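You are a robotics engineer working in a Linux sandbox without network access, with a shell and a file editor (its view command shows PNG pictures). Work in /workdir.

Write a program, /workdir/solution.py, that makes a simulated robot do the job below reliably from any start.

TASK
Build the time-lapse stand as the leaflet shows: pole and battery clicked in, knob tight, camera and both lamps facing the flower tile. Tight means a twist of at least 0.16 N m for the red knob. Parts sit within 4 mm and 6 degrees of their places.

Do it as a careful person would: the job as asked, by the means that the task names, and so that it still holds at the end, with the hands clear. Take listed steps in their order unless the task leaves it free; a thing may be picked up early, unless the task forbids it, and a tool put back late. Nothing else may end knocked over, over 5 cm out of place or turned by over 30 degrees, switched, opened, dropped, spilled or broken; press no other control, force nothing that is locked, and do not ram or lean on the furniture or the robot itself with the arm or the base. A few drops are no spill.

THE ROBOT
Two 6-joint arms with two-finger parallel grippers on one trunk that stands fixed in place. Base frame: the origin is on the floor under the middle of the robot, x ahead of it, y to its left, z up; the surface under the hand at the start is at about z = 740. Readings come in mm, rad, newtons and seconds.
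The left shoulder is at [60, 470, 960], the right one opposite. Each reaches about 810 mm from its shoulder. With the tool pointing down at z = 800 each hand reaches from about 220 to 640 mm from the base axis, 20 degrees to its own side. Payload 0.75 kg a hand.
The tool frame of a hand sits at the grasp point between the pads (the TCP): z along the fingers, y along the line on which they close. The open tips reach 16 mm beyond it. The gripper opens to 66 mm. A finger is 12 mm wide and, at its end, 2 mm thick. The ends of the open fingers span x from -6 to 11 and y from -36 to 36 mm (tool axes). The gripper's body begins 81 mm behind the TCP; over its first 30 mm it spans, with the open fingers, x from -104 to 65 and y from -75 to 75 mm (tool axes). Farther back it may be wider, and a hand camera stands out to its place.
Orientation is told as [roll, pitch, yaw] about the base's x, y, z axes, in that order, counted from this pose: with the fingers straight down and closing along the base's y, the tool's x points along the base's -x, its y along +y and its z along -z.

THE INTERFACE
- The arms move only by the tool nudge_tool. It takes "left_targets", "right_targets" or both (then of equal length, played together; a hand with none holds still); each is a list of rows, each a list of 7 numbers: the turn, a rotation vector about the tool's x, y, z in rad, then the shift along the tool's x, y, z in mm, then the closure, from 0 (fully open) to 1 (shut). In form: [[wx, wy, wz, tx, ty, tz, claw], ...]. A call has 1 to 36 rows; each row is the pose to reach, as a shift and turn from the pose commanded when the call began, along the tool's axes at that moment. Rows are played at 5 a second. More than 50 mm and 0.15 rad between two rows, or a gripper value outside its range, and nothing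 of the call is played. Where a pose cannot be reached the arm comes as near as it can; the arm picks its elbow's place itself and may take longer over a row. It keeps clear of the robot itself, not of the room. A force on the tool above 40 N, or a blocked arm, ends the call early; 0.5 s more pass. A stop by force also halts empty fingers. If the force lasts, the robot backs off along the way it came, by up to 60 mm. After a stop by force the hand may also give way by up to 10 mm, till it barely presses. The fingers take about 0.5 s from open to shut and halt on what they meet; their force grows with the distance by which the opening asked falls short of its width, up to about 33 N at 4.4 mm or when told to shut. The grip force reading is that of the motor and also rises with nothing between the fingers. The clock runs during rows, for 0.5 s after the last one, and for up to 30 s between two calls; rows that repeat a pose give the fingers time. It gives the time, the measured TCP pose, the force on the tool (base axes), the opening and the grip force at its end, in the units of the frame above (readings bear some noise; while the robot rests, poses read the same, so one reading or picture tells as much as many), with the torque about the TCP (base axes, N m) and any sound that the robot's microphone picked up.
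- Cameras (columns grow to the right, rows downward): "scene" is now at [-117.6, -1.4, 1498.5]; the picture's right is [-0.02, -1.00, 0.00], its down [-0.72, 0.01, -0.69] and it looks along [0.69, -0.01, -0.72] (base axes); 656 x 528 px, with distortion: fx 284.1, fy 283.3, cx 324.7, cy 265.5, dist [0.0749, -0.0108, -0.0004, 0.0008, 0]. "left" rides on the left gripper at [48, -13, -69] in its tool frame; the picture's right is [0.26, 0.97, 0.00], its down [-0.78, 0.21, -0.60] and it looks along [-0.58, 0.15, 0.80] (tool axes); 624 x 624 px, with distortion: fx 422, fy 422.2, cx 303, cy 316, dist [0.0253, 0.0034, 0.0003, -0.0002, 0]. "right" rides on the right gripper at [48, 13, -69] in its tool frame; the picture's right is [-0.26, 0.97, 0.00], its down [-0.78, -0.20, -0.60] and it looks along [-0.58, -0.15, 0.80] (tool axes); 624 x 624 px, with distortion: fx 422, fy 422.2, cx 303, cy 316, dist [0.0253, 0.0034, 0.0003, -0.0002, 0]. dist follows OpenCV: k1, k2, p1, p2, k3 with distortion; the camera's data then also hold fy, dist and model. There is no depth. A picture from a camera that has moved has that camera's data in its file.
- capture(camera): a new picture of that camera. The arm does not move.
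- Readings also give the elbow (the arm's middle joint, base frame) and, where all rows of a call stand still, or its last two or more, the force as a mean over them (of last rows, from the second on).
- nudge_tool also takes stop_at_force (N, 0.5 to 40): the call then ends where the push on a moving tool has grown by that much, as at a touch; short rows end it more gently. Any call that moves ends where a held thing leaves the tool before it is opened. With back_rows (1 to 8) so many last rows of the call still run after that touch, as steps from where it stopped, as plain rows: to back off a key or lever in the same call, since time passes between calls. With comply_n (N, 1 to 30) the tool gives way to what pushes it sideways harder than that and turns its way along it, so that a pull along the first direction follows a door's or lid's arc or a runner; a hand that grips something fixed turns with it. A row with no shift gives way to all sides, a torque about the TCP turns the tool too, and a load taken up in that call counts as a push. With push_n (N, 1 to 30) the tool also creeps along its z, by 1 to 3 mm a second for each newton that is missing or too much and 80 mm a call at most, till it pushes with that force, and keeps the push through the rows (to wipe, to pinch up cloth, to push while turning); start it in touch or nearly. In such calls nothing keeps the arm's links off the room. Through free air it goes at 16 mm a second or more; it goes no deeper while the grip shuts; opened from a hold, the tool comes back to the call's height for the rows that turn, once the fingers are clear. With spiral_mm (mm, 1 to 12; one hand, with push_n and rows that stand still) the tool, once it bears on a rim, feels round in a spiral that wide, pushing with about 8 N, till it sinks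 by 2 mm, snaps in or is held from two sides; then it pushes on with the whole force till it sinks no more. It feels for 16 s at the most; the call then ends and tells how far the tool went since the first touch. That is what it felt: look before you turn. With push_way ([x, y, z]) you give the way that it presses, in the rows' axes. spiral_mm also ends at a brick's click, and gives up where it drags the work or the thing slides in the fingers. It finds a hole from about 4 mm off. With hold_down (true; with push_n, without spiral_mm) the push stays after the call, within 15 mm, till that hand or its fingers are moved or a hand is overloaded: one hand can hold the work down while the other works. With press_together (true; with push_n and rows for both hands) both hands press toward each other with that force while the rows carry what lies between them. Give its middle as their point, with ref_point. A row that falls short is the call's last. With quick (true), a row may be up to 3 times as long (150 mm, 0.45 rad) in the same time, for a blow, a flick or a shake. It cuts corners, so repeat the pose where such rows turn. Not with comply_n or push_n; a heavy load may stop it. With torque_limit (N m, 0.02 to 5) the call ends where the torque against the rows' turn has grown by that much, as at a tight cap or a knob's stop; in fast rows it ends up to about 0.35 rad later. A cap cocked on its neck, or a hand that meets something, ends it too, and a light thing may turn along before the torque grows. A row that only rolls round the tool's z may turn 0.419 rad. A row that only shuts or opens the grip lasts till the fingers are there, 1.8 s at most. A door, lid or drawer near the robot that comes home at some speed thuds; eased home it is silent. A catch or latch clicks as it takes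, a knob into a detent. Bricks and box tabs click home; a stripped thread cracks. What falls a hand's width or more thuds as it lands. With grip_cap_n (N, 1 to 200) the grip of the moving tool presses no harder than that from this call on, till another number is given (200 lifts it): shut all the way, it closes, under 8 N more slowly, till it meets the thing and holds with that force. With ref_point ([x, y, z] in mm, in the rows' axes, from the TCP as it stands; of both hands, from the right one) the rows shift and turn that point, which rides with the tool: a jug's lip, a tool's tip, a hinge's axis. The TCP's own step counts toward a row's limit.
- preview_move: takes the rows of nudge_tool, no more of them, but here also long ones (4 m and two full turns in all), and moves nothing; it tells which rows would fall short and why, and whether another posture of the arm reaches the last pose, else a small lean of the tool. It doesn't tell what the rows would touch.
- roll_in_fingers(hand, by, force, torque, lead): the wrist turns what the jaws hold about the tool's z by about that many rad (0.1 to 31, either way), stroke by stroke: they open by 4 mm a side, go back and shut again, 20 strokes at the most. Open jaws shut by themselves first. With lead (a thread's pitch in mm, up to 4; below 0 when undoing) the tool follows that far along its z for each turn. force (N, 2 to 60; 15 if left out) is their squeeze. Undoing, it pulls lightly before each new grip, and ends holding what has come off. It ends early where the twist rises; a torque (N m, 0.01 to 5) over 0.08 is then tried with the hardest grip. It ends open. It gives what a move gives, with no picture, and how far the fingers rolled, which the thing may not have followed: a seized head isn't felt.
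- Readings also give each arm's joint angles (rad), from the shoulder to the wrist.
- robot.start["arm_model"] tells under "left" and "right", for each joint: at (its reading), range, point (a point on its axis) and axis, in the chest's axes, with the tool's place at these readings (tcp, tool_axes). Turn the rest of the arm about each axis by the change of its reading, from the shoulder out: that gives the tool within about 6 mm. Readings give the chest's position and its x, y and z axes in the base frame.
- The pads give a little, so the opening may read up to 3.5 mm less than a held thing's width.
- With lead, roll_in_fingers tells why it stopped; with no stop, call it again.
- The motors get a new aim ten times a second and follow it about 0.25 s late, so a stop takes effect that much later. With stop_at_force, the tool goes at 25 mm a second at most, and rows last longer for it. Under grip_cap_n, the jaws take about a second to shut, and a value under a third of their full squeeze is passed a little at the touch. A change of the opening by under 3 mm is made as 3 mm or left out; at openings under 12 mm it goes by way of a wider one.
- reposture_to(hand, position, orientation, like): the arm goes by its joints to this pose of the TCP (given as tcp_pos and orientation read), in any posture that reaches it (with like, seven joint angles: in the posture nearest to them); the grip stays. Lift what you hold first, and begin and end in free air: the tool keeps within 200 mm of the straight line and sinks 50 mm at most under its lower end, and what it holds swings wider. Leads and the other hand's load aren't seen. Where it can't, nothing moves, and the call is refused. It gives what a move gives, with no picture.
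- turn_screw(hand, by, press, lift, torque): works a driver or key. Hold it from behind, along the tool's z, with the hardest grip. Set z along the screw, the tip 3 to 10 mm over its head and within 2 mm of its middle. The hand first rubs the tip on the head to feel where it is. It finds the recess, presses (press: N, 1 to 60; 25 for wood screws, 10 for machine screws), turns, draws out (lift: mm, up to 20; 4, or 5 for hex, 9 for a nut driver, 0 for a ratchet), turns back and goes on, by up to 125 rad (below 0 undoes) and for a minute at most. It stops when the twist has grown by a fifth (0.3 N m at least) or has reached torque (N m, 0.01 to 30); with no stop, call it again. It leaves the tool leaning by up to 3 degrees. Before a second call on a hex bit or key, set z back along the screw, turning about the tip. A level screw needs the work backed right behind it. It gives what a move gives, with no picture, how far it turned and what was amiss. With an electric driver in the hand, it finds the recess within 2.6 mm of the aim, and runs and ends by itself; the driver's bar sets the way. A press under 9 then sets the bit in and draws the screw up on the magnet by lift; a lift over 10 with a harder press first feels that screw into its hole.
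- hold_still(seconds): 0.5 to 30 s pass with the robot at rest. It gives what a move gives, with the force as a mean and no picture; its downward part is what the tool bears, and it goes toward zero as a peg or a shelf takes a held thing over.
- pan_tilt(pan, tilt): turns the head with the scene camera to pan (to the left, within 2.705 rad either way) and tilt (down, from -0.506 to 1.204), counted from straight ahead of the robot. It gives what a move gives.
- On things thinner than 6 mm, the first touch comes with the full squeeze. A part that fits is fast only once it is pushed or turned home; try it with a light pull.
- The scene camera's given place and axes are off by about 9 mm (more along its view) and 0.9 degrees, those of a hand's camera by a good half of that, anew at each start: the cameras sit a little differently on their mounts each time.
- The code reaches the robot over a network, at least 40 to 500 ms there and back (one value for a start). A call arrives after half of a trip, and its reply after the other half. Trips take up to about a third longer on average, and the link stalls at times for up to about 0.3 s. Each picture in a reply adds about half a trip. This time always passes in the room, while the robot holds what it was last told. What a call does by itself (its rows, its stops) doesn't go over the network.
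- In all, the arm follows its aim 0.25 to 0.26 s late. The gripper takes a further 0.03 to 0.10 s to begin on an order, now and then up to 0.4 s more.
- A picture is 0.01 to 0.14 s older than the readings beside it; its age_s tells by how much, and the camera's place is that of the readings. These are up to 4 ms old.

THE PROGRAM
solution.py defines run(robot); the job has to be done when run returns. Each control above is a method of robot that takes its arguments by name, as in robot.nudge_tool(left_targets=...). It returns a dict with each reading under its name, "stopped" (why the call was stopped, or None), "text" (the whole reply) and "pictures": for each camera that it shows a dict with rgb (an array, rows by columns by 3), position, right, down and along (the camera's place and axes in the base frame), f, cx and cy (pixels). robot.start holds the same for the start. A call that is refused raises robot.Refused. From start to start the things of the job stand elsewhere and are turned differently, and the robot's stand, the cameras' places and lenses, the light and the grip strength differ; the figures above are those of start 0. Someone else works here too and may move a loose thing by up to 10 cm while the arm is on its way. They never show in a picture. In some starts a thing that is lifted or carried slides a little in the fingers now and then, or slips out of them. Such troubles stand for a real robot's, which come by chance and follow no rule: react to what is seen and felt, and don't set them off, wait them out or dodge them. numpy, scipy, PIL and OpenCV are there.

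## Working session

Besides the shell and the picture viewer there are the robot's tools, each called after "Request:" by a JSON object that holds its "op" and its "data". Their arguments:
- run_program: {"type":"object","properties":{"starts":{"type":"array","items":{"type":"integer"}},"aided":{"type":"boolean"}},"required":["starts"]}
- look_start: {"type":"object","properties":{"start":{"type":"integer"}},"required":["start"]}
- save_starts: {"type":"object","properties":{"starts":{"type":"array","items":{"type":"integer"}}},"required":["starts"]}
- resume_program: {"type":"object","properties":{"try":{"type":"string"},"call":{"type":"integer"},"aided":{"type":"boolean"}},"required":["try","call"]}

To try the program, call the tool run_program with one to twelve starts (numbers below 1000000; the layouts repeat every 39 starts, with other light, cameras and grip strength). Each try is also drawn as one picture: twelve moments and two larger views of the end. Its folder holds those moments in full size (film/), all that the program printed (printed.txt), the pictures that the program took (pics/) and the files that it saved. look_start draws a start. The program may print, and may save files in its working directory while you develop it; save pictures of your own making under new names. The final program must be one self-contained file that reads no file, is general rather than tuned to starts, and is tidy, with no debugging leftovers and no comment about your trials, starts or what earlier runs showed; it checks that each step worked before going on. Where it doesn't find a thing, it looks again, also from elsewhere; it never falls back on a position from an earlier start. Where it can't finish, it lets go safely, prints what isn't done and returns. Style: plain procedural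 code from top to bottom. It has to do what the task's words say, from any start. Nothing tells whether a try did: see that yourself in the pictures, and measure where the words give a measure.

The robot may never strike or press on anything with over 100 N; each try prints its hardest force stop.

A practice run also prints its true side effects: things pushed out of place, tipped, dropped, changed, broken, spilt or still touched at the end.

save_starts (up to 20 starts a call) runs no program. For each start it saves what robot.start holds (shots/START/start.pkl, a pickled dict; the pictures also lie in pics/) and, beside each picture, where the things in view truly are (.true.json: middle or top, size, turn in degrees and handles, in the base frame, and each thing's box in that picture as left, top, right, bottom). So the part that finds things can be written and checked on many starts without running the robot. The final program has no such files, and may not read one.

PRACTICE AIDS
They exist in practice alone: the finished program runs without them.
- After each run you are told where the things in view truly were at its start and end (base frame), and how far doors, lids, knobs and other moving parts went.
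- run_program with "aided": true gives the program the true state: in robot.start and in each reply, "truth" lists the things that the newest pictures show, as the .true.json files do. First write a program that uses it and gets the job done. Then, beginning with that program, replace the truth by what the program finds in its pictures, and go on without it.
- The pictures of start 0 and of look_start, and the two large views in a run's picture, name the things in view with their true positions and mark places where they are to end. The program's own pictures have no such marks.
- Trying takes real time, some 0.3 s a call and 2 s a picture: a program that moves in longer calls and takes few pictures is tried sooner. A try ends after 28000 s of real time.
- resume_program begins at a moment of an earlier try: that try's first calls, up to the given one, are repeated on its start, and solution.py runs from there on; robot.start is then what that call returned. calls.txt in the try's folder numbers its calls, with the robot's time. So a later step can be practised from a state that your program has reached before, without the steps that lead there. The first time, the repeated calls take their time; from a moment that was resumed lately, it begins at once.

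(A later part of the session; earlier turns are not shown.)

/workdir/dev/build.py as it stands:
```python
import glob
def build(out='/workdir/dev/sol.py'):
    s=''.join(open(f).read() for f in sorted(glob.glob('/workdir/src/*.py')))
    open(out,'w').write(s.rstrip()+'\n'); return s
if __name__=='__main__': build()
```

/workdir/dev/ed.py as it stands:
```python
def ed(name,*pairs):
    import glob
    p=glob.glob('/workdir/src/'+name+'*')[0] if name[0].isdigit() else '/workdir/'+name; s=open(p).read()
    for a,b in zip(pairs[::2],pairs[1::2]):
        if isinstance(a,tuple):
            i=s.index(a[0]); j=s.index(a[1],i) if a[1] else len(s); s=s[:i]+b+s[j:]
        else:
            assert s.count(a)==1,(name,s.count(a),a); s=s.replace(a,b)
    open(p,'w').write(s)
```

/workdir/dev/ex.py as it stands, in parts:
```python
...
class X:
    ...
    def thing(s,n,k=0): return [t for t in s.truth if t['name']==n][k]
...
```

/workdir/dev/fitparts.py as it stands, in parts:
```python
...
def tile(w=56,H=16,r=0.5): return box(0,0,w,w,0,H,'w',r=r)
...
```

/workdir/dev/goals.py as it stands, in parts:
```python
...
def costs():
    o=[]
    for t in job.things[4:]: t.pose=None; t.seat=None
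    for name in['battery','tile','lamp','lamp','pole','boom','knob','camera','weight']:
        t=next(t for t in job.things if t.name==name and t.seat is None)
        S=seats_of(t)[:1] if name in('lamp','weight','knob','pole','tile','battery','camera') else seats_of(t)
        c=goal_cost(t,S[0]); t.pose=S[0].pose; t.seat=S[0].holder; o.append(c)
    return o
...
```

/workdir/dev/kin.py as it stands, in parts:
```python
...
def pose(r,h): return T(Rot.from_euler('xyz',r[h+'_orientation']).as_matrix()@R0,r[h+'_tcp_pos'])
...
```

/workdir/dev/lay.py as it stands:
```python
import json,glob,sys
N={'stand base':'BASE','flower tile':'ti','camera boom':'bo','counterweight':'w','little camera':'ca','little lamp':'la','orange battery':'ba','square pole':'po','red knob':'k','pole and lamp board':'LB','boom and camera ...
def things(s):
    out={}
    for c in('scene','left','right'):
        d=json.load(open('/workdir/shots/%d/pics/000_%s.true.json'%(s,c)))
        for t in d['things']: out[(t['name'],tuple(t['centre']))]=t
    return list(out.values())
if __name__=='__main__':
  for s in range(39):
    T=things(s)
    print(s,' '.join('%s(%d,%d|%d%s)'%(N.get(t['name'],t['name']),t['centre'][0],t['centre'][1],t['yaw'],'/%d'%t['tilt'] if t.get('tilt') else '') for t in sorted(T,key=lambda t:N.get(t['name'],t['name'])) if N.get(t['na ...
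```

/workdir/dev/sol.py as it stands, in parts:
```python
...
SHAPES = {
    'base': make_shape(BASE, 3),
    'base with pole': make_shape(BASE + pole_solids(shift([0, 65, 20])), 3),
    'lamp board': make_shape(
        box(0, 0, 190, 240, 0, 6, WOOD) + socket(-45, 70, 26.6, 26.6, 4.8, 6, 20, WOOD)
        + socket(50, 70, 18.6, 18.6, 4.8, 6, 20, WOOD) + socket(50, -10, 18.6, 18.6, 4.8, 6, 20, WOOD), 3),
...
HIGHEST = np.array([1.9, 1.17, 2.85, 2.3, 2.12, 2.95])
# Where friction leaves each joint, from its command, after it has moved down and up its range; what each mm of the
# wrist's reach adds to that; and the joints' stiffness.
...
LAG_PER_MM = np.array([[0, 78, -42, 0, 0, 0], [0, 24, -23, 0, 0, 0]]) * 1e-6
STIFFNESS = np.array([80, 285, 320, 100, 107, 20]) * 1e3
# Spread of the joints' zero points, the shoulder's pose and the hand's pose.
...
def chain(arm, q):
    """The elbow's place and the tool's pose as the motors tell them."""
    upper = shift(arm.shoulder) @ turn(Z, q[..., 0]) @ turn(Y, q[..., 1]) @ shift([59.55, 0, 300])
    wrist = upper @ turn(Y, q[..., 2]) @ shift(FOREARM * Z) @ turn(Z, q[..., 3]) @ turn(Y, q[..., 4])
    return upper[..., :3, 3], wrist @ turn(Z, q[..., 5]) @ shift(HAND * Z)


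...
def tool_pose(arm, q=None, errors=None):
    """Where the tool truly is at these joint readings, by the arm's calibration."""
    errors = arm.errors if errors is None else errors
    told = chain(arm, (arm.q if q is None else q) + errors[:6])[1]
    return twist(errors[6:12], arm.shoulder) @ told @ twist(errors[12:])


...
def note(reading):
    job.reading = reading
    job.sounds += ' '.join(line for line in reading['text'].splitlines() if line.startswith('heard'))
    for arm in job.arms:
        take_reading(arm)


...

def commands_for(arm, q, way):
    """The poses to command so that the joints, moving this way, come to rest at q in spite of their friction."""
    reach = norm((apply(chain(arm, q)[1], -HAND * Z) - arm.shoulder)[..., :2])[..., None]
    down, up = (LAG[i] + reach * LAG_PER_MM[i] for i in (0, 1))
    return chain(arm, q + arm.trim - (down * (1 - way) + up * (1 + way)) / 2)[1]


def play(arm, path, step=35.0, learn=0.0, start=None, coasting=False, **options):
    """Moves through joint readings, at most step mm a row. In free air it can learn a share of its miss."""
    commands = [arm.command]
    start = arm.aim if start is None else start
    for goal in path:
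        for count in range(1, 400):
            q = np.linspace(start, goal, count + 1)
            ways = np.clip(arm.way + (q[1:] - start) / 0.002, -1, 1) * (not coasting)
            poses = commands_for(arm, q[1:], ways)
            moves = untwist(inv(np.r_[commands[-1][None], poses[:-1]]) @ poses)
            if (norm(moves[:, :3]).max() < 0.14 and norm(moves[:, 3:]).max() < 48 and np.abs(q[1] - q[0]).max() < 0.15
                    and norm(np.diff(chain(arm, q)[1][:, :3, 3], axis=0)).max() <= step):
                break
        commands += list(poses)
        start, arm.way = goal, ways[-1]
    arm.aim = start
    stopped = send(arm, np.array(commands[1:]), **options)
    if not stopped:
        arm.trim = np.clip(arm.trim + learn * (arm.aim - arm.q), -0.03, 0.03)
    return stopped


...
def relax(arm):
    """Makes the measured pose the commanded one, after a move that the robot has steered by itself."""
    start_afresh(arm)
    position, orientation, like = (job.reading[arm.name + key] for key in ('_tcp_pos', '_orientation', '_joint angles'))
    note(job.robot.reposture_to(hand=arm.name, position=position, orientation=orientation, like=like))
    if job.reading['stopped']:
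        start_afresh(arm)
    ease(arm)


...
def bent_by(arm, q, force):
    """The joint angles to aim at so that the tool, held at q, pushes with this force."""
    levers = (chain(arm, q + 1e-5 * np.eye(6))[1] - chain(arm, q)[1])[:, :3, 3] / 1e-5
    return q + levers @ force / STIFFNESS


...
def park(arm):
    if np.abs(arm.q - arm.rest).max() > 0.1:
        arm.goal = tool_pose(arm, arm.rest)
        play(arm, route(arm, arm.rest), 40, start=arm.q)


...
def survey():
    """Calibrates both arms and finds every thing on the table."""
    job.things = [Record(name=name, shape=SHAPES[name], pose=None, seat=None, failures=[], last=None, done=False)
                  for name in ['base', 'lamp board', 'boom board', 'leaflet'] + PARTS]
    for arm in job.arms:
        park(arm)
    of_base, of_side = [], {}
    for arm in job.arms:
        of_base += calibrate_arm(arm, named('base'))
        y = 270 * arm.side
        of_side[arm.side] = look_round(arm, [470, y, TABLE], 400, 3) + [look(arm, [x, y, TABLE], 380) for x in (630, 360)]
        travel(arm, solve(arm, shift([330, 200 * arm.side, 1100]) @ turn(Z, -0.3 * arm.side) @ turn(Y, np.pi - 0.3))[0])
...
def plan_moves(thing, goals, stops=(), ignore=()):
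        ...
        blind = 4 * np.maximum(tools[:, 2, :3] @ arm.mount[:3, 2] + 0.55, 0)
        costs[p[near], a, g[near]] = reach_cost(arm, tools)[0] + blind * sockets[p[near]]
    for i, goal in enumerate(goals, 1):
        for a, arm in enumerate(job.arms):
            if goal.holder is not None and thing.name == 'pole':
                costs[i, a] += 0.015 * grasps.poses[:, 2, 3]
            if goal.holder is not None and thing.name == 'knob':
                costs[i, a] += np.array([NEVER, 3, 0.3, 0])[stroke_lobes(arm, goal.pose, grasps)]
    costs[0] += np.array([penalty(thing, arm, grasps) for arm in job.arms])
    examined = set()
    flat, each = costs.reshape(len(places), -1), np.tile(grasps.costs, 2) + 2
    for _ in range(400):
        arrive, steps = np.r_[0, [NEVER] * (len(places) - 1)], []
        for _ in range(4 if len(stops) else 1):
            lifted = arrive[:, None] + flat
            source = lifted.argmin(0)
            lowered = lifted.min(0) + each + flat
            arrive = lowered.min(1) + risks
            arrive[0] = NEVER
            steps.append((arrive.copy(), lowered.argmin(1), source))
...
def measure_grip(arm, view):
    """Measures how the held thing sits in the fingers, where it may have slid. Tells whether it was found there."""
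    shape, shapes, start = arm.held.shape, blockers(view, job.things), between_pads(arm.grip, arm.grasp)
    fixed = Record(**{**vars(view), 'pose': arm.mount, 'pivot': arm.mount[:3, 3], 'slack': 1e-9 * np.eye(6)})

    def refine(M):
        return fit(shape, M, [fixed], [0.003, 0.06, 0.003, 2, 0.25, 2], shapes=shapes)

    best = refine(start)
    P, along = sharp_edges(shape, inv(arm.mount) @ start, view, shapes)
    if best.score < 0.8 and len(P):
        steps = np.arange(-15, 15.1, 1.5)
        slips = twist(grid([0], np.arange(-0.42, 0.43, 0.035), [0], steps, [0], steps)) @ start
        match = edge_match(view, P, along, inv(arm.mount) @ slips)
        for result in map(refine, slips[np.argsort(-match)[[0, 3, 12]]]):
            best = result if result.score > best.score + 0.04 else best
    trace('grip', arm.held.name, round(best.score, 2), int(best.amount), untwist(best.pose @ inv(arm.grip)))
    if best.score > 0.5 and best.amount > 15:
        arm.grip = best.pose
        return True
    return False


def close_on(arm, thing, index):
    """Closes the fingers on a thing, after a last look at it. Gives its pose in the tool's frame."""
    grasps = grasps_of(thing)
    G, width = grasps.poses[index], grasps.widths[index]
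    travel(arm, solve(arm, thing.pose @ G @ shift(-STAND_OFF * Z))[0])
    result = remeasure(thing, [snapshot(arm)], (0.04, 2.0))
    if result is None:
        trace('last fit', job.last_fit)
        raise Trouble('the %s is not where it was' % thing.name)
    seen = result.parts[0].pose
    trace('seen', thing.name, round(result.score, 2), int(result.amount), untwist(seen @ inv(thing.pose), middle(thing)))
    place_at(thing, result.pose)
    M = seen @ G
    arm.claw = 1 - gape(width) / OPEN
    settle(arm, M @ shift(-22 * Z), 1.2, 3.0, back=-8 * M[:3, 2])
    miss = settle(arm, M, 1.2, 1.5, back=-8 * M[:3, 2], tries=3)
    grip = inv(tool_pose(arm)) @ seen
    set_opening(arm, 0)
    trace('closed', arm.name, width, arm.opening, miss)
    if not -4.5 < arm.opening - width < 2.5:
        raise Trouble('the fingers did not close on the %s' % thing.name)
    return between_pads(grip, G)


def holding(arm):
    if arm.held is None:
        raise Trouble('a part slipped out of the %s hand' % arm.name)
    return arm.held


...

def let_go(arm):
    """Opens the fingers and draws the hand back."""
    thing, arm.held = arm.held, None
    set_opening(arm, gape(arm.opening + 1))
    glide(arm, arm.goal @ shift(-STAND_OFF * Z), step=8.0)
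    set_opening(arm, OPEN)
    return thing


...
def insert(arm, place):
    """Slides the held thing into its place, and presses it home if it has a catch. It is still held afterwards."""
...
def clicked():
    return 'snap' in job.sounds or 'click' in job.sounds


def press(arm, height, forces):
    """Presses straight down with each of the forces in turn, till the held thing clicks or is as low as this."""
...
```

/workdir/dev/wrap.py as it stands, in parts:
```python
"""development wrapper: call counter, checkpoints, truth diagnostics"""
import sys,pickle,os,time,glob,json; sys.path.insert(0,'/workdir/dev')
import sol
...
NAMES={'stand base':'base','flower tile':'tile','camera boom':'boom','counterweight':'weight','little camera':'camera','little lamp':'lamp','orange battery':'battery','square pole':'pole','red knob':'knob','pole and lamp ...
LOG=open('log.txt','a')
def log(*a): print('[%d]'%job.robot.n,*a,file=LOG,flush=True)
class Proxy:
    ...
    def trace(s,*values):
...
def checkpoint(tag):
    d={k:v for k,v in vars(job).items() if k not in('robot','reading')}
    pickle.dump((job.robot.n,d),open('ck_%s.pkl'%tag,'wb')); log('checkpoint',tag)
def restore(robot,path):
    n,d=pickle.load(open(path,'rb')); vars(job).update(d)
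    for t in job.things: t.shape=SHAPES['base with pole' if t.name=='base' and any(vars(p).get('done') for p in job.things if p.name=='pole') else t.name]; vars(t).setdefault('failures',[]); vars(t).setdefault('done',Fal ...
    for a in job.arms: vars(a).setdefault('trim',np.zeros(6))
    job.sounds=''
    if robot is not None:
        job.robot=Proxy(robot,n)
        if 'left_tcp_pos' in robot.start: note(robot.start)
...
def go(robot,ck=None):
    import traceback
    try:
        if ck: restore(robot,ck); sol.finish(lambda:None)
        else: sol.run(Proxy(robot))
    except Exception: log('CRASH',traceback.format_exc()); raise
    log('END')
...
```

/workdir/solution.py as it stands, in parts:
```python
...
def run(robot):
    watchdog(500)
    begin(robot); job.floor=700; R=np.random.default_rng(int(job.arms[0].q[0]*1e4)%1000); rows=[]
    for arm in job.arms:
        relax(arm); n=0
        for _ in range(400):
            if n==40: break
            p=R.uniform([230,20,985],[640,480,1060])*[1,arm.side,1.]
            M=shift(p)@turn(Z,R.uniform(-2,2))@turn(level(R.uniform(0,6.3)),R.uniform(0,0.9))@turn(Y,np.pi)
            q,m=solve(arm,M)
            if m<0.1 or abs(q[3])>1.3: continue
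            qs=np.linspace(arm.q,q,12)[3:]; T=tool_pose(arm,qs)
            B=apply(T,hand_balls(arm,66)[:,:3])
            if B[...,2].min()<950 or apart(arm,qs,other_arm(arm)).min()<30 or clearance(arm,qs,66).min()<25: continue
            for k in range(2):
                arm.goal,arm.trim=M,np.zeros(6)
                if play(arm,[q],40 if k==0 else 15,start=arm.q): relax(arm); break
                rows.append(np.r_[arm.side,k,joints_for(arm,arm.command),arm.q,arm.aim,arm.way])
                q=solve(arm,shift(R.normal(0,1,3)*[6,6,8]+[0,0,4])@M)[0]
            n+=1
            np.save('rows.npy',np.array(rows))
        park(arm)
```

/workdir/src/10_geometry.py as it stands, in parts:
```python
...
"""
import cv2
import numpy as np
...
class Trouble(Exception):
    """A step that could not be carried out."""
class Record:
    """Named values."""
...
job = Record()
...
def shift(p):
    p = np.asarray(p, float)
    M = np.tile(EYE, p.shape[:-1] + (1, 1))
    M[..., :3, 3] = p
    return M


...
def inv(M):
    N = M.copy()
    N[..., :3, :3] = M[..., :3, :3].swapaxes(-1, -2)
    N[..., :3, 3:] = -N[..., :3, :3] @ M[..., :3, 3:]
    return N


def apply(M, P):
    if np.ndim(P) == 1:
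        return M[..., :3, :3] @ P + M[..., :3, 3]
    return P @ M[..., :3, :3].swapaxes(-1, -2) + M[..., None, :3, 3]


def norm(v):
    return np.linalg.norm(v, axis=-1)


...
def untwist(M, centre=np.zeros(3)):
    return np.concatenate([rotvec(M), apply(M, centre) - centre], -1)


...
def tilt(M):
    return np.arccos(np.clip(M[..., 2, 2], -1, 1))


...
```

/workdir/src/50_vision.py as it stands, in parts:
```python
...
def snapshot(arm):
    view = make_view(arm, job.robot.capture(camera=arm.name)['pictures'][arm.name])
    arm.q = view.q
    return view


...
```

```bash
cd /workdir; sed -n '/^LAMP_HEAD/,$p' src/20_shapes.py
```

```text
LAMP_HEAD = shift([0, -9.5, 91]) @ turn(X, 0.44)
LOBES = np.arange(6) * np.pi / 3
BASE = (box(0, 0, 250, 190, 0, 20, DARK, radius=4) + socket(0, -40, 57.3, 57.3, 4.75, 20, 24, METAL)
        + socket(102, -40, 18.5, 18.5, 4.8, 20, 38, METAL) + socket(-102, -40, 18.5, 18.5, 4.8, 20, 38, METAL)
        + socket(0, 65, 26.5, 26.5, 4.8, 20, 46, METAL) + socket(78, 65, 56.5, 26.5, 4.8, 20, 32, ORANGE))
SHAPES = {
    'base': make_shape(BASE, 3),
    'base with pole': make_shape(BASE + pole_solids(shift([0, 65, 20])), 3),
    'lamp board': make_shape(
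        box(0, 0, 190, 240, 0, 6, WOOD) + socket(-45, 70, 26.6, 26.6, 4.8, 6, 20, WOOD)
        + socket(50, 70, 18.6, 18.6, 4.8, 6, 20, WOOD) + socket(50, -10, 18.6, 18.6, 4.8, 6, 20, WOOD), 3),
    'boom board': make_shape(
        box(0, 0, 200, 240, 0, 6, WOOD) + box(30, 70, 10, 40, 6, 17, WOOD) + box(70, 70, 10, 40, 6, 17, WOOD), 3),
    'leaflet': make_shape(
        prism(rectangle(-211, 211, -96, -93), 0, 265, PAPER, top=rectangle(-211, 211, 54, 57))
        + prism(rectangle(-205, 205, -92, 96), 0, 262, NONE, top=rectangle(-205, 205, 57, 70), drawn=False), 4),
    'battery': make_shape(box(0, 0, 56, 26, 0, 36, ORANGE, radius=2), 2),
    'tile': make_shape(box(0, 0, 56, 56, 0, 16, WHITE), 2),
    'lamp': make_shape(
        box(0, 0, 18, 18, 0, 82.3, DARK, radius=1.2) + box(0, 0, 44, 13.7, -16, 16, DARK, radius=2, at=LAMP_HEAD)
        + box(0, -5.4, 41, 3, -14.5, 14.5, NONE, at=LAMP_HEAD, drawn=False)),
    'pole': make_shape(pole_solids(EYE)),
    'boom': make_shape(
        socket(0, 0, 16.7, 16.7, 7.7, 0, 24, DARK) + prism(rectangle(-11, 11, -81, -9.5), 0, 16, DARK, radius=1)
        + prism(rectangle(-11, 11, 9.5, 66), 0, 9.7, DARK, radius=1) + socket(0, -105, 56.9, 40.9, 4.8, 0, 12, DARK)
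        + box(0, -105, 56.9, 40.9, 0, 4.3, DARK) + cylinder(0, -105, 13.4, 4.29, 4.3, DARK, sides=8, solid=False)
        + cylinder(0, 52, 4, 9, 38, METAL, sides=12)),
    'knob': make_shape(
        cylinder(0, 0, 9.3, 0, 12, RED, sides=16) + cylinder(0, 0, 15.8, 11.3, 24.7, RED, radius=1)
        + [s for a in LOBES for s in cylinder(13.7 * np.cos(a), 13.7 * np.sin(a), 5.8, 11.3, 24.7, RED, sides=12,
                                              radius=1)], 2),
    'camera': make_shape(
        box(0, 0, 56, 40, 10, 36, GREEN, radius=3) + cylinder(0, 0, 10.5, 0, 11, DARK)
        + box(0, 0, 50, 34, 27, 36.8, NONE) + box(0, 0, 46, 30, 36.79, 36.8, NONE, solid=False), 2),
    'weight': make_shape(
        cylinder(0, 0, 19, 0, 20, METAL, sides=32) + cylinder(0, 0, 4.6, 19.99, 20, METAL, sides=12, solid=False), 2),
}
FINGER_SHAPES = {}


def finger_shape(opening):
    """Both fingers in the tool's frame."""
    half = round(opening * 2) / 4
    if half not in FINGER_SHAPES:
        FINGER_SHAPES[half] = make_shape([solid for s in (1, -1) for solid in prism(
            rectangle(-22.8, 22.2, s * (half + 5.9), s * (half + 29.9)), -48.6, 15.8, DARK,
            top=rectangle(-0.5, 9.5, s * half, s * (half + 1.6))) + prism(
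            rectangle(-26, 27, s * (half + 6), s * (half + 33)), -64, -44, DARK, drawn=False)], 1.5)
    return FINGER_SHAPES[half]
```

```bash
cd /workdir; grep -n "LAG\|SAG" src/*.py | cut -c1-140; ls dev
```

```text
src/30_arms.py:8:LAG = np.array([[1, -14, 25, 4, 7, 3], [-1, -16, 1, -3, -1, -3]]) * 1e-3
src/30_arms.py:9:LAG_PER_MM = np.array([[0, 78, -42, 0, 0, 0], [0, 24, -23, 0, 0, 0]]) * 1e-6
src/30_arms.py:108:    down, up = (LAG[i] + reach * LAG_PER_MM[i] for i in (0, 1))
__pycache__
armerr.py
armfit.py
build.py
calall.py
calib.py
colstat.py
data.py
ed.py
ex.py
findall.py
fitbase.py
fitfing.py
fitfing2.py
fitfing3.py
fitparts.py
fric.py
fric2.py
fric3.py
fric4.py
goals.py
kin.py
lay.py
lg.sh
lm.py
mods.py
mont.py
par.sh
pics.py
plan1.py
plot.py
seg.sh
show.py
sol.py
sum.sh
tune.py
vis.py
walk1.py
wrap.py
```

```bash
cd /workdir; cat > /tmp/e.py <<'E'
import sys; sys.path.insert(0,'/workdir/dev')
from ed import ed
ed('30',('# Where friction leaves','STIFFNESS ='),
'''# For each joint: how far it sags for each mm of the hand's lever, how far friction holds it back, what that lever adds
# to the friction, and its stiffness.
SAG = np.array([0, 35, 27, 70, 40, 0]) * 1e-6
FRICTION, FRICTION_PER_MM = np.array([2, 0, 7.4, 2.4, 4, 3.8]) * 1e-3, np.array([0, 28, 3, 25, 0, 0]) * 1e-6
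''',
('def commands_for','def play'),
'''def levers(arm, q, point):
    """How far a point of the tool moves for a turn of each joint."""
    P = apply(chain(arm, q[..., None, :] + 1e-5 * np.eye(7, 6))[1], point)
    return (P[..., :6, :] - P[..., 6:, :]) / 1e-5


def commands_for(arm, q, way):
    """The poses to command so that the joints, moving this way, come to rest at q in spite of sag and friction."""
    lever = -levers(arm, q, -90 * Z)[..., 2]
    return chain(arm, q + arm.trim - SAG * lever + way * (FRICTION + FRICTION_PER_MM * np.abs(lever)))[1]


''',
'''    levers = (chain(arm, q + 1e-5 * np.eye(6))[1] - chain(arm, q)[1])[:, :3, 3] / 1e-5
    return q + levers @ force / STIFFNESS''','''    return q + levers(arm, q, np.zeros(3)) @ force / STIFFNESS''',
'''    note(job.robot.reposture_to(hand=arm.name, position=position, orientation=orientation, like=like))
''','''    with suppress(job.robot.Refused):
        note(job.robot.reposture_to(hand=arm.name, position=position, orientation=orientation, like=like))
''',
'''"""Makes the measured pose the commanded one, after a move that the robot has steered by itself."""''',
'''"""Makes the measured pose the commanded one, for when it is not known what the robot aims at."""''')
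ed('10','import cv2','from contextlib import suppress\n\nimport cv2')
ed('64','''    for arm in job.arms:
        park(arm)
    of_base''','''    for arm in job.arms:
        relax(arm)
        park(arm)
    of_base''','''    job.things = [Record(name=name, shape=SHAPES[name], pose=None, seat=None, failures=[], last=None, done=False)
''','''    job.things = [Record(name=name, shape=SHAPES[name], pose=None, seat=None, last=None, failures=[], moves=0, done=False)
''')
ed('70',"np.tile(grasps.costs, 2) + 2\n","np.tile(grasps.costs, 2) + 2 + 0.6 * thing.moves\n",
"    costs[0] += np.array([penalty","    costs[sockets] += 5 * (grasps.widths < 15)\n    costs[0] += np.array([penalty")
ed('80','''        arm.grip = best.pose
''','''        arm.grip, arm.held.pose = best.pose, tool_pose(arm) @ best.pose
''',
'''    grip = inv(tool_pose(arm)) @ seen
''','''    if norm(miss[3:]) > 6:
        raise Trouble('the fingers do not get round the %s' % thing.name)
    grip = inv(tool_pose(arm)) @ seen
''',
'''    let_go(arm)
    thing.pose = shift(''','''    let_go(arm)
    thing.moves += 1
    thing.pose = shift(''',
'''        relax(arm)
        if sunk > enough:
            press(''','''        relax(arm)
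        if sunk > enough and not clicked():
            measure_grip(arm, snapshot(arm))
            trace('in?', untwist(inv(rim) @ thing.pose))
        if clicked() or sunk > enough and rim[2, 3] - holding(arm).pose[2, 3] > enough - 2 and tilt(thing.pose) < 0.12:
            press(''')
ed('dev/wrap.py',"log('checkpoint',tag)","log('checkpoint',tag,'cpu',int(time.process_time()),'wall',int(time.time()-T0),'sim',int(job.reading['time']))",
"LOG=open","T0=time.time()\nLOG=open","vars(t).setdefault('failures',[]);","vars(t).setdefault('failures',[]); vars(t).setdefault('moves',0);")
E
python /tmp/e.py; sed -n 1,16p src/10_geometry.py; grep -n "def snapshot" -A14 src/50_vision.py; python dev/build.py
cat > dev/full.py <<'E'
import sys; sys.path.insert(0,'/workdir/dev')
from wrap import *
def run(robot): go(robot)
E
cp dev/full.py solution.py; python dev/lay.py | cut -c1-170 | head -45
```

```text
"""Builds the time-lapse stand in the order of the leaflet.

The hand cameras find each thing by its colour and measure it by fitting the edges of a shape model.
A planner chooses arms, grasps and, where one grasp will not do, places to put a part down in between.
Lengths are in mm and angles in rad. A pose is a 4 x 4 matrix.
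"""
from contextlib import suppress

import cv2
import numpy as np
from scipy.optimize import least_squares
from scipy.spatial.transform import Rotation

TABLE = 740.0
X, Y, Z = np.eye(3)
EYE = np.eye(4)
20:def snapshot(arm):
21-    view = make_view(arm, job.robot.capture(camera=arm.name)['pictures'][arm.name])
22-    arm.q = view.q
23-    return view
24-
25-
26-def project(view, C):
27-    """Pixels of points in the camera's frame."""
28-    return C[..., :2] / np.maximum(C[..., 2:], 1.0) * np.diag(view.K)[:2] + view.K[:2, 2]
29-
30-
31-def in_picture(view, pixels, border=4):
32-    return ((pixels > border) & (pixels < np.array(view.image.shape[1::-1]) - border - 1)).all(-1)
33-
34-
0 BASE(415,-11|-89) ba(389,260|-155/90) bo(479,-193|-86) ca(682,-246|0) k(345,175|26) la(439,257|67/81) la(440,167|89/82) po(490,299|-95) ti(305,-213|-110) w(321,266|87)
1 BASE(563,-59|-88) ba(509,261|-76) bo(460,-323|-92) ca(639,-369|70) k(458,151|-76) la(525,202|107/82) la(533,138|-91/82) po(586,280|-76) ti(539,-420|-53/8) w(425,220|-66
2 BASE(569,42|-88) ba(521,390|103/90) bo(501,-206|94) ca(667,-244|77) k(424,272|-95) la(601,283|38/84) la(525,232|25/96) po(587,352|-95) ti(428,-299|-94) w(436,327|166)
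3 BASE(445,58|-87) ba(452,371|-99/90) bo(368,-128|-88) ca(663,-281|62) k(315,320|-7) la(510,299|77/86) la(408,286|-99) po(504,367|-99) ti(319,-292|-75) w(327,385|-144)
4 BASE(502,-65|-95) ba(530,222|77/90) bo(505,-282|-95) ca(666,-228|50) k(435,148|-65) la(575,123|-76/90) la(494,149|-92) po(578,242|-92) ti(406,-400|25) w(432,273|50)
5 BASE(473,-13|176) ba(344,260|9/90) bo(408,-253|-170) ca(566,-363|69/90) k(331,183|78) la(428,344|-43/79) la(396,200|-90) po(478,295|-90) ti(288,-328|95) w(343,320|-65)
6 BASE(492,27|-90) ba(515,301|4/90) bo(393,-174|-82) ca(563,-254|-85) k(343,192|-112) la(457,217|-28/95) la(374,265|-48/82) po(478,345|-90) ti(321,-300|180) w(323,345|-90
7 BASE(453,-27|-4) ba(482,266|86/90) bo(450,-206|-85) ca(599,-334|-15/30) k(369,223|-113) la(447,162|-1/95) la(565,205|2/83) po(528,295|-90) ti(338,-326|59) w(371,340|-17
8 BASE(541,-85|0) ba(448,292|-76/90) bo(518,-250|-84) ca(531,-434|-109/30) k(418,177|115) la(357,88|-103/82) la(463,80|133/79) po(528,245|-90) ti(363,-391|-42) w(356,246|
9 BASE(528,129|-179) ba(503,433|-16/90) bo(463,-122|-80) ca(664,-249|-74) k(554,275|55) la(576,348|70/82) la(465,356|-110/82) po(578,395|-90) ti(419,-234|-76) w(419,438|-
10 BASE(464,85|158) ba(369,439|100/90) bo(420,-119|-87) ca(582,-250|-110/90) k(321,283|94) la(458,309|-160/90) la(387,330|-171/91) po(482,399|-90) ti(298,-261|124/8) w(30
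11 BASE(443,-82|7) ba(328,82|90/90) bo(448,-276|85) ca(478,-365|-90) k(515,106|96) la(460,190|-136) la(382,178|-64/82) po(478,245|-90) ti(300,-422|-86/10) w(306,222|121)
12 BASE(526,-55|-20) ba(448,245|-90) bo(438,-261|-85) ca(543,-419|114/30) k(356,179|-58) la(527,122|82/82) la(552,188|90/86) po(528,245|-90) ti(395,-404|-68) w(393,274|92
13 BASE(592,24|4) ba(531,380|-83) bo(531,-168|-91) ca(628,-296|102/3) k(500,178|66) la(585,218|56/86) la(542,285|-83) po(611,390|-83) ti(420,-273|-64) w(457,370|-83)
14 BASE(475,-12|-93) ba(444,323|-157/90) bo(380,-232|-70) ca(657,-321|-122) k(389,264|-74) la(502,183|-19/86) la(370,187|-72/86) po(536,294|-91) ti(367,-359|-100) w(371,3
15 BASE(523,-55|-90) ba(530,247|-98) bo(486,-291|-84) ca(628,-344|17/30) k(420,182|92) la(569,113|50) la(515,153|-98) po(609,236|-98) ti(404,-402|-110) w(456,257|-98)
16 BASE(411,-62|-88) ba(412,256|-92) bo(477,-279|95) ca(588,-404|-105) k(322,180|179) la(519,128|-72/79) la(428,185|117/90) po(492,253|-92) ti(302,-360|66) w(336,272|77)
17 BASE(481,-67|172) ba(396,98|-167/90) bo(368,-298|-89) ca(545,-302|-54) k(472,278|-1) la(369,222|82/82) la(304,146|175/81) po(478,229|-96) ti(286,-424|-167) w(507,153|-
18 BASE(457,56|-94) ba(375,323|-78/90) bo(363,-169|91) ca(522,-295|116/2) k(322,292|97) la(442,267|156/82) la(299,393|45/79) po(478,345|-90) ti(299,-311|162) w(308,210|-1
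19 BASE(408,10|-88) ba(398,295|-90) bo(406,-225|103) ca(550,-347|175) k(345,198|166) la(492,247|117/85) la(323,250|-89/85) po(478,295|-90) ti(286,-360|-8) w(340,310|-81)
20 BASE(503,37|-90) ba(472,394|-27/90) bo(420,-156|-91) ca(529,-288|-42/2) k(373,250|-90) la(526,250|-90) la(420,225|-168/79) po(528,345|-90) ti(339,-290|21) w(350,368|-1
21 BASE(423,45|-90) ba(418,348|-75/90) bo(406,-169|-93) ca(581,-113|147) k(300,218|-109) la(476,297|75/82) la(388,207|-109/79) po(480,349|-93) ti(289,-241|95) w(328,391|-
22 BASE(485,-90|173) ba(448,245|-90) bo(470,-281|-83) ca(587,-361|-166/2) k(391,88|-119/53) la(514,200|-66/82) la(446,150|-90) po(528,245|-90) ti(392,-412|-29) w(447,80|3
23 BASE(444,34|-91) ba(413,349|24/90) bo(411,-163|-90) ca(589,-223|56) k(323,250|-90) la(510,276|61/86) la(422,195|-88/83) po(478,345|-90) ti(289,-295|-88) w(311,388|17)
24 BASE(430,-19|-92) ba(396,311|-98) bo(394,-229|-91) ca(562,-222|-110) k(346,251|-7) la(443,258|80/82) la(385,182|87/82) po(475,301|-98) ti(305,-335|98) w(322,321|-98)
25 BASE(522,-59|-84) ba(486,295|109/90) bo(461,-263|-90) ca(616,-324|106) k(398,197|-15) la(358,102|-124/82) la(462,175|-92) po(546,268|-92) ti(331,-424|112/10) w(406,290
26 BASE(482,59|-2) ba(435,360|145/90) bo(398,-111|-97/7) ca(600,-250|111) k(371,288|-148) la(520,284|117/82) la(424,193|-87/83) po(528,345|-90) ti(331,-227|154/8) w(361,3
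27 BASE(473,-55|-90) ba(401,283|-178/90) bo(379,-242|99) ca(536,-409|71/2) k(379,183|-3) la(547,113|87/90) la(442,166|116/82) po(537,228|-93) ti(328,-408|-37/7) w(382,235
28 BASE(459,46|-92) ba(468,367|112/90) bo(429,-183|-81) ca(547,-286|45/3) k(388,301|18) la(561,244|-2/84) la(446,250|-90) po(528,345|-90) ti(344,-307|93) w(379,374|137)
29 BASE(535,-23|179) ba(431,342|-116/90) bo(378,-211|-99) ca(695,-253|156) k(392,193|-156) la(464,132|-90/82) la(408,99|-160/81) po(528,295|-90) ti(355,-346|-175) w(402,2
30 BASE(458,95|-90) ba(440,417|-169/90) bo(427,-84|92) ca(617,-181|22) k(362,340|-77) la(500,345|-90) la(420,344|-90) po(501,440|-90) ti(292,-202|-23) w(335,404|179)
31 BASE(510,-7|-89) ba(465,341|-129/90) bo(461,-213|-90) ca(567,-329|1/2) k(392,160|104) la(551,234|142/91) la(446,200|-90) po(528,295|-90) ti(327,-332|-148/7) w(406,273|
32 BASE(506,2|-90) ba(608,345|173/90) bo(421,-201|79) ca(642,-195|-129) k(551,181|-88) la(623,217|123/95) la(509,239|99/82) po(578,295|-90) ti(391,-348|-140) w(468,297|93
33 BASE(459,-60|94) ba(495,289|11/90) bo(393,-285|70) ca(669,-344|-25) k(312,268|-44) la(414,230|-29/82) la(362,114|63/85) po(489,245|-91) ti(289,-413|165) w(527,130|-16)
34 BASE(561,-72|-9) ba(418,244|-110/90) bo(513,-256|-93) ca(574,-362|-93) k(416,156|-94) la(606,150|137/93) la(457,108|73/85) po(577,241|-94) ti(451,-376|-4) w(618,287|10
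35 BASE(556,-13|175) ba(492,341|160/90) bo(521,-181|-92) ca(619,-356|-146) k(426,179|-149) la(576,200|-90) la(591,339|-156/95) po(578,295|-90) ti(385,-347|63/9) w(422,247
36 BASE(483,-37|-175) ba(301,263|169/90) bo(388,-227|-98) ca(578,-354|118) k(517,134|16/90) la(463,246|-60/82) la(340,181|-15/85) po(474,295|-86) ti(301,-373|-10/11) w(31
37 BASE(492,-45|-172) ba(451,235|-84) bo(485,-269|-93) ca(609,-410|-175/30) k(395,141|-83) la(499,290|106/84) la(458,141|-84) po(530,243|-84) ti(342,-418|-88/9) w(394,271
38 BASE(473,95|-90) ba(462,373|-3/90) bo(541,-107|-105) ca(533,-217|125/4) k(388,283|-78) la(550,258|115/82) la(556,327|88/86) po(538,397|-94) ti(377,-257|-86) w(365,432|
```

```bash
cd /workdir; cat solution.py; python -c "import sys; sys.path.insert(0,'dev'); import sol; print(sol.SAG)"
```

```text
import sys; sys.path.insert(0,'/workdir/dev')
from wrap import *
def run(robot): go(robot)
[0.0e+00 3.5e-05 2.7e-05 7.0e-05 4.0e-05 0.0e+00]
```

Request:
{"op": "run_program", "data": {"starts": [5,13,1,34]}}

```text
start 5: the program ran to its end; ended at 1312 s after 757 calls; force stops 1, the hardest at 40 N; side effects: none; picture: runs/056_start5/film.png
truly, at the start (base frame, mm): stand base middle [473.0, -13.0, 763.0], turned 176.0 degrees; flower tile middle [288.0, -328.0, 754.0], turned 95.0 degrees; camera boom middle [408.0, -253.0, 765.0], turned -170.0 degrees; counterweight middle [343.0, 320.0, 756.0], turned -65.0 degrees; little camera middle [566.0, -363.0, 760.0], turned 69.0 degrees; little lamp middle [428.0, 344.0, 752.0], turned -43.0 degrees; little lamp middle [396.0, 200.0, 800.0], turned -90.0 degrees; orange battery middle [344.0, 260.0, 759.0], turned 9.0 degrees; square pole middle [478.0, 295.0, 833.0], turned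 -90.0 degrees; red knob middle [331.0, 183.0, 758.0], turned 78.0 degrees; boom and camera board middle [403.0, -285.0, 748.0], turned -88.0 degrees; pole and lamp board middle [408.0, 250.0, 750.0], turned -90.0 degrees
truly, at the end (base frame, mm): stand base middle [350.0, -20.0, 763.0], turned -179.0 degrees; flower tile middle [350.0, 20.0, 768.0], turned 1.0 degrees; camera boom middle [351.0, -53.0, 919.0], turned -180.0 degrees; counterweight middle [351.0, -136.0, 921.0], turned -16.0 degrees; little camera middle [351.0, 20.0, 912.0], turned -179.0 degrees; little lamp middle [445.0, 21.0, 814.0], turned -89.0 degrees; little lamp middle [254.0, 19.0, 814.0], turned 91.0 degrees; orange battery middle [273.0, -86.0, 778.0], turned -180.0 degrees; square pole middle [351.0, -85.0, 847.0], turned -89.0 degrees; red knob middle [351.0, -85.0, 937.0], turned 167.0 degrees; boom and camera board middle [403.0, -285.0, 748.0], turned -88.0 degrees; pole and lamp board middle [410.0, 247.0, 750.0], turned -89.0 degrees
The stand is built.

start 13: the program ran to its end; ended at 1996 s after 944 calls; force stops 52, the hardest at 49 N; side effects: rig pole on the floor; picture: runs/056_start13/film.png
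truly, at the start (base frame, mm): stand base middle [592.0, 24.0, 763.0], turned 4.0 degrees; flower tile middle [420.0, -273.0, 754.0], turned -64.0 degrees; camera boom middle [531.0, -168.0, 765.0], turned -91.0 degrees; counterweight middle [457.0, 370.0, 756.0], turned -83.0 degrees; little camera middle [628.0, -296.0, 765.0], turned 102.0 degrees; little lamp middle [585.0, 218.0, 752.0], turned 56.0 degrees; little lamp middle [542.0, 285.0, 800.0], turned -83.0 degrees; orange battery middle [531.0, 380.0, 764.0], turned -83.0 degrees; square pole middle [611.0, 390.0, 833.0], turned -83.0 degrees; red knob middle [500.0, 178.0, 752.0], turned 66.0 degrees; boom and camera board middle [527.0, -220.0, 748.0], turned -91.0 degrees; pole and lamp board middle [547.0, 336.0, 750.0], turned -83.0 degrees
truly, at the end (base frame, mm): stand base middle [434.0, 8.0, 763.0], turned -4.0 degrees; flower tile middle [431.0, -31.0, 768.0], turned 86.0 degrees; camera boom middle [531.0, -168.0, 765.0], turned -91.0 degrees; counterweight middle [464.0, 367.0, 756.0], turned -82.0 degrees; little camera middle [628.0, -296.0, 765.0], turned 102.0 degrees; little lamp middle [526.0, -39.0, 814.0], turned -94.0 degrees; little lamp middle [336.0, -24.0, 814.0], turned 86.0 degrees; orange battery middle [516.0, 67.0, 779.0], turned -5.0 degrees; square pole middle [275.0, 310.0, 13.0], turned -116.0 degrees; red knob middle [500.0, 178.0, 752.0], turned 66.0 degrees
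Stopped: the pole is not in its place
Not done: knob, camera, boom, pole, weight

start 1: the program ran to its end; ended at 1368 s after 786 calls; force stops 0; side effects: none; picture: runs/056_start1/film.png
truly, at the start (base frame, mm): stand base middle [563.0, -59.0, 763.0], turned -88.0 degrees; flower tile middle [539.0, -420.0, 753.0], turned -53.0 degrees; camera boom middle [460.0, -323.0, 765.0], turned -92.0 degrees; counterweight middle [425.0, 220.0, 756.0], turned -66.0 degrees; little camera middle [639.0, -369.0, 758.0], turned 70.0 degrees; little lamp middle [525.0, 202.0, 755.0], turned 107.0 degrees; little lamp middle [533.0, 138.0, 755.0], turned -91.0 degrees; orange battery middle [509.0, 261.0, 764.0], turned -76.0 degrees; square pole middle [586.0, 280.0, 833.0], turned -76.0 degrees; red knob middle [458.0, 151.0, 758.0], turned -76.0 degrees; boom and camera board middle [508.0, -315.0, 748.0], turned -90.0 degrees; pole and lamp board middle [529.0, 219.0, 750.0], turned -76.0 degrees
truly, at the end (base frame, mm): stand base middle [419.0, -72.0, 763.0], turned -91.0 degrees; flower tile middle [379.0, -72.0, 768.0], turned 89.0 degrees; camera boom middle [452.0, -73.0, 919.0], turned -91.0 degrees; counterweight middle [535.0, -74.0, 921.0], turned 129.0 degrees; little camera middle [379.0, -72.0, 912.0], turned 90.0 degrees; little lamp middle [378.0, -167.0, 814.0], turned 178.0 degrees; little lamp middle [380.0, 24.0, 814.0], turned -1.0 degrees; orange battery middle [483.0, -151.0, 779.0], turned 89.0 degrees; square pole middle [484.0, -73.0, 847.0], turned -90.0 degrees; red knob middle [484.0, -73.0, 937.0], turned -30.0 degrees; boom and camera board middle [507.0, -315.0, 748.0], turned -90.0 degrees
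The stand is built.

start 34: the program ran to its end; ended at 836 s after 524 calls; force stops 0; side effects: none; picture: runs/056_start34/film.png
truly, at the start (base frame, mm): stand base middle [561.0, -72.0, 763.0], turned -9.0 degrees; flower tile middle [451.0, -376.0, 754.0], turned -4.0 degrees; camera boom middle [513.0, -256.0, 765.0], turned -93.0 degrees; counterweight middle [618.0, 287.0, 756.0], turned 100.0 degrees; little camera middle [574.0, -362.0, 765.0], turned -93.0 degrees; little lamp middle [606.0, 150.0, 761.0], turned 137.0 degrees; little lamp middle [457.0, 108.0, 755.0], turned 73.0 degrees; orange battery middle [418.0, 244.0, 759.0], turned -110.0 degrees; square pole middle [577.0, 241.0, 833.0], turned -94.0 degrees; red knob middle [416.0, 156.0, 758.0], turned -94.0 degrees; boom and camera board middle [507.0, -308.0, 748.0], turned -93.0 degrees
truly, at the end (base frame, mm): stand base middle [424.0, -81.0, 763.0], turned 0.0 degrees; flower tile middle [424.0, -121.0, 768.0], turned 179.0 degrees; camera boom middle [569.0, -473.0, 759.0], turned 80.0 degrees; counterweight middle [394.0, 363.0, 750.0], turned -62.0 degrees; little camera middle [574.0, -362.0, 765.0], turned -93.0 degrees; little lamp middle [606.0, 151.0, 761.0], turned 137.0 degrees; little lamp middle [329.0, -120.0, 814.0], turned 90.0 degrees; orange battery middle [502.0, -16.0, 778.0], turned 0.0 degrees; square pole middle [475.0, 435.0, 753.0], turned 96.0 degrees; red knob middle [415.0, 156.0, 758.0], turned -93.0 degrees; boom and camera board middle [507.0, -308.0, 748.0], turned -93.0 degrees
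Stopped: the lamp is not in its place
Not done: knob, camera, boom, pole, lamp, weight
```

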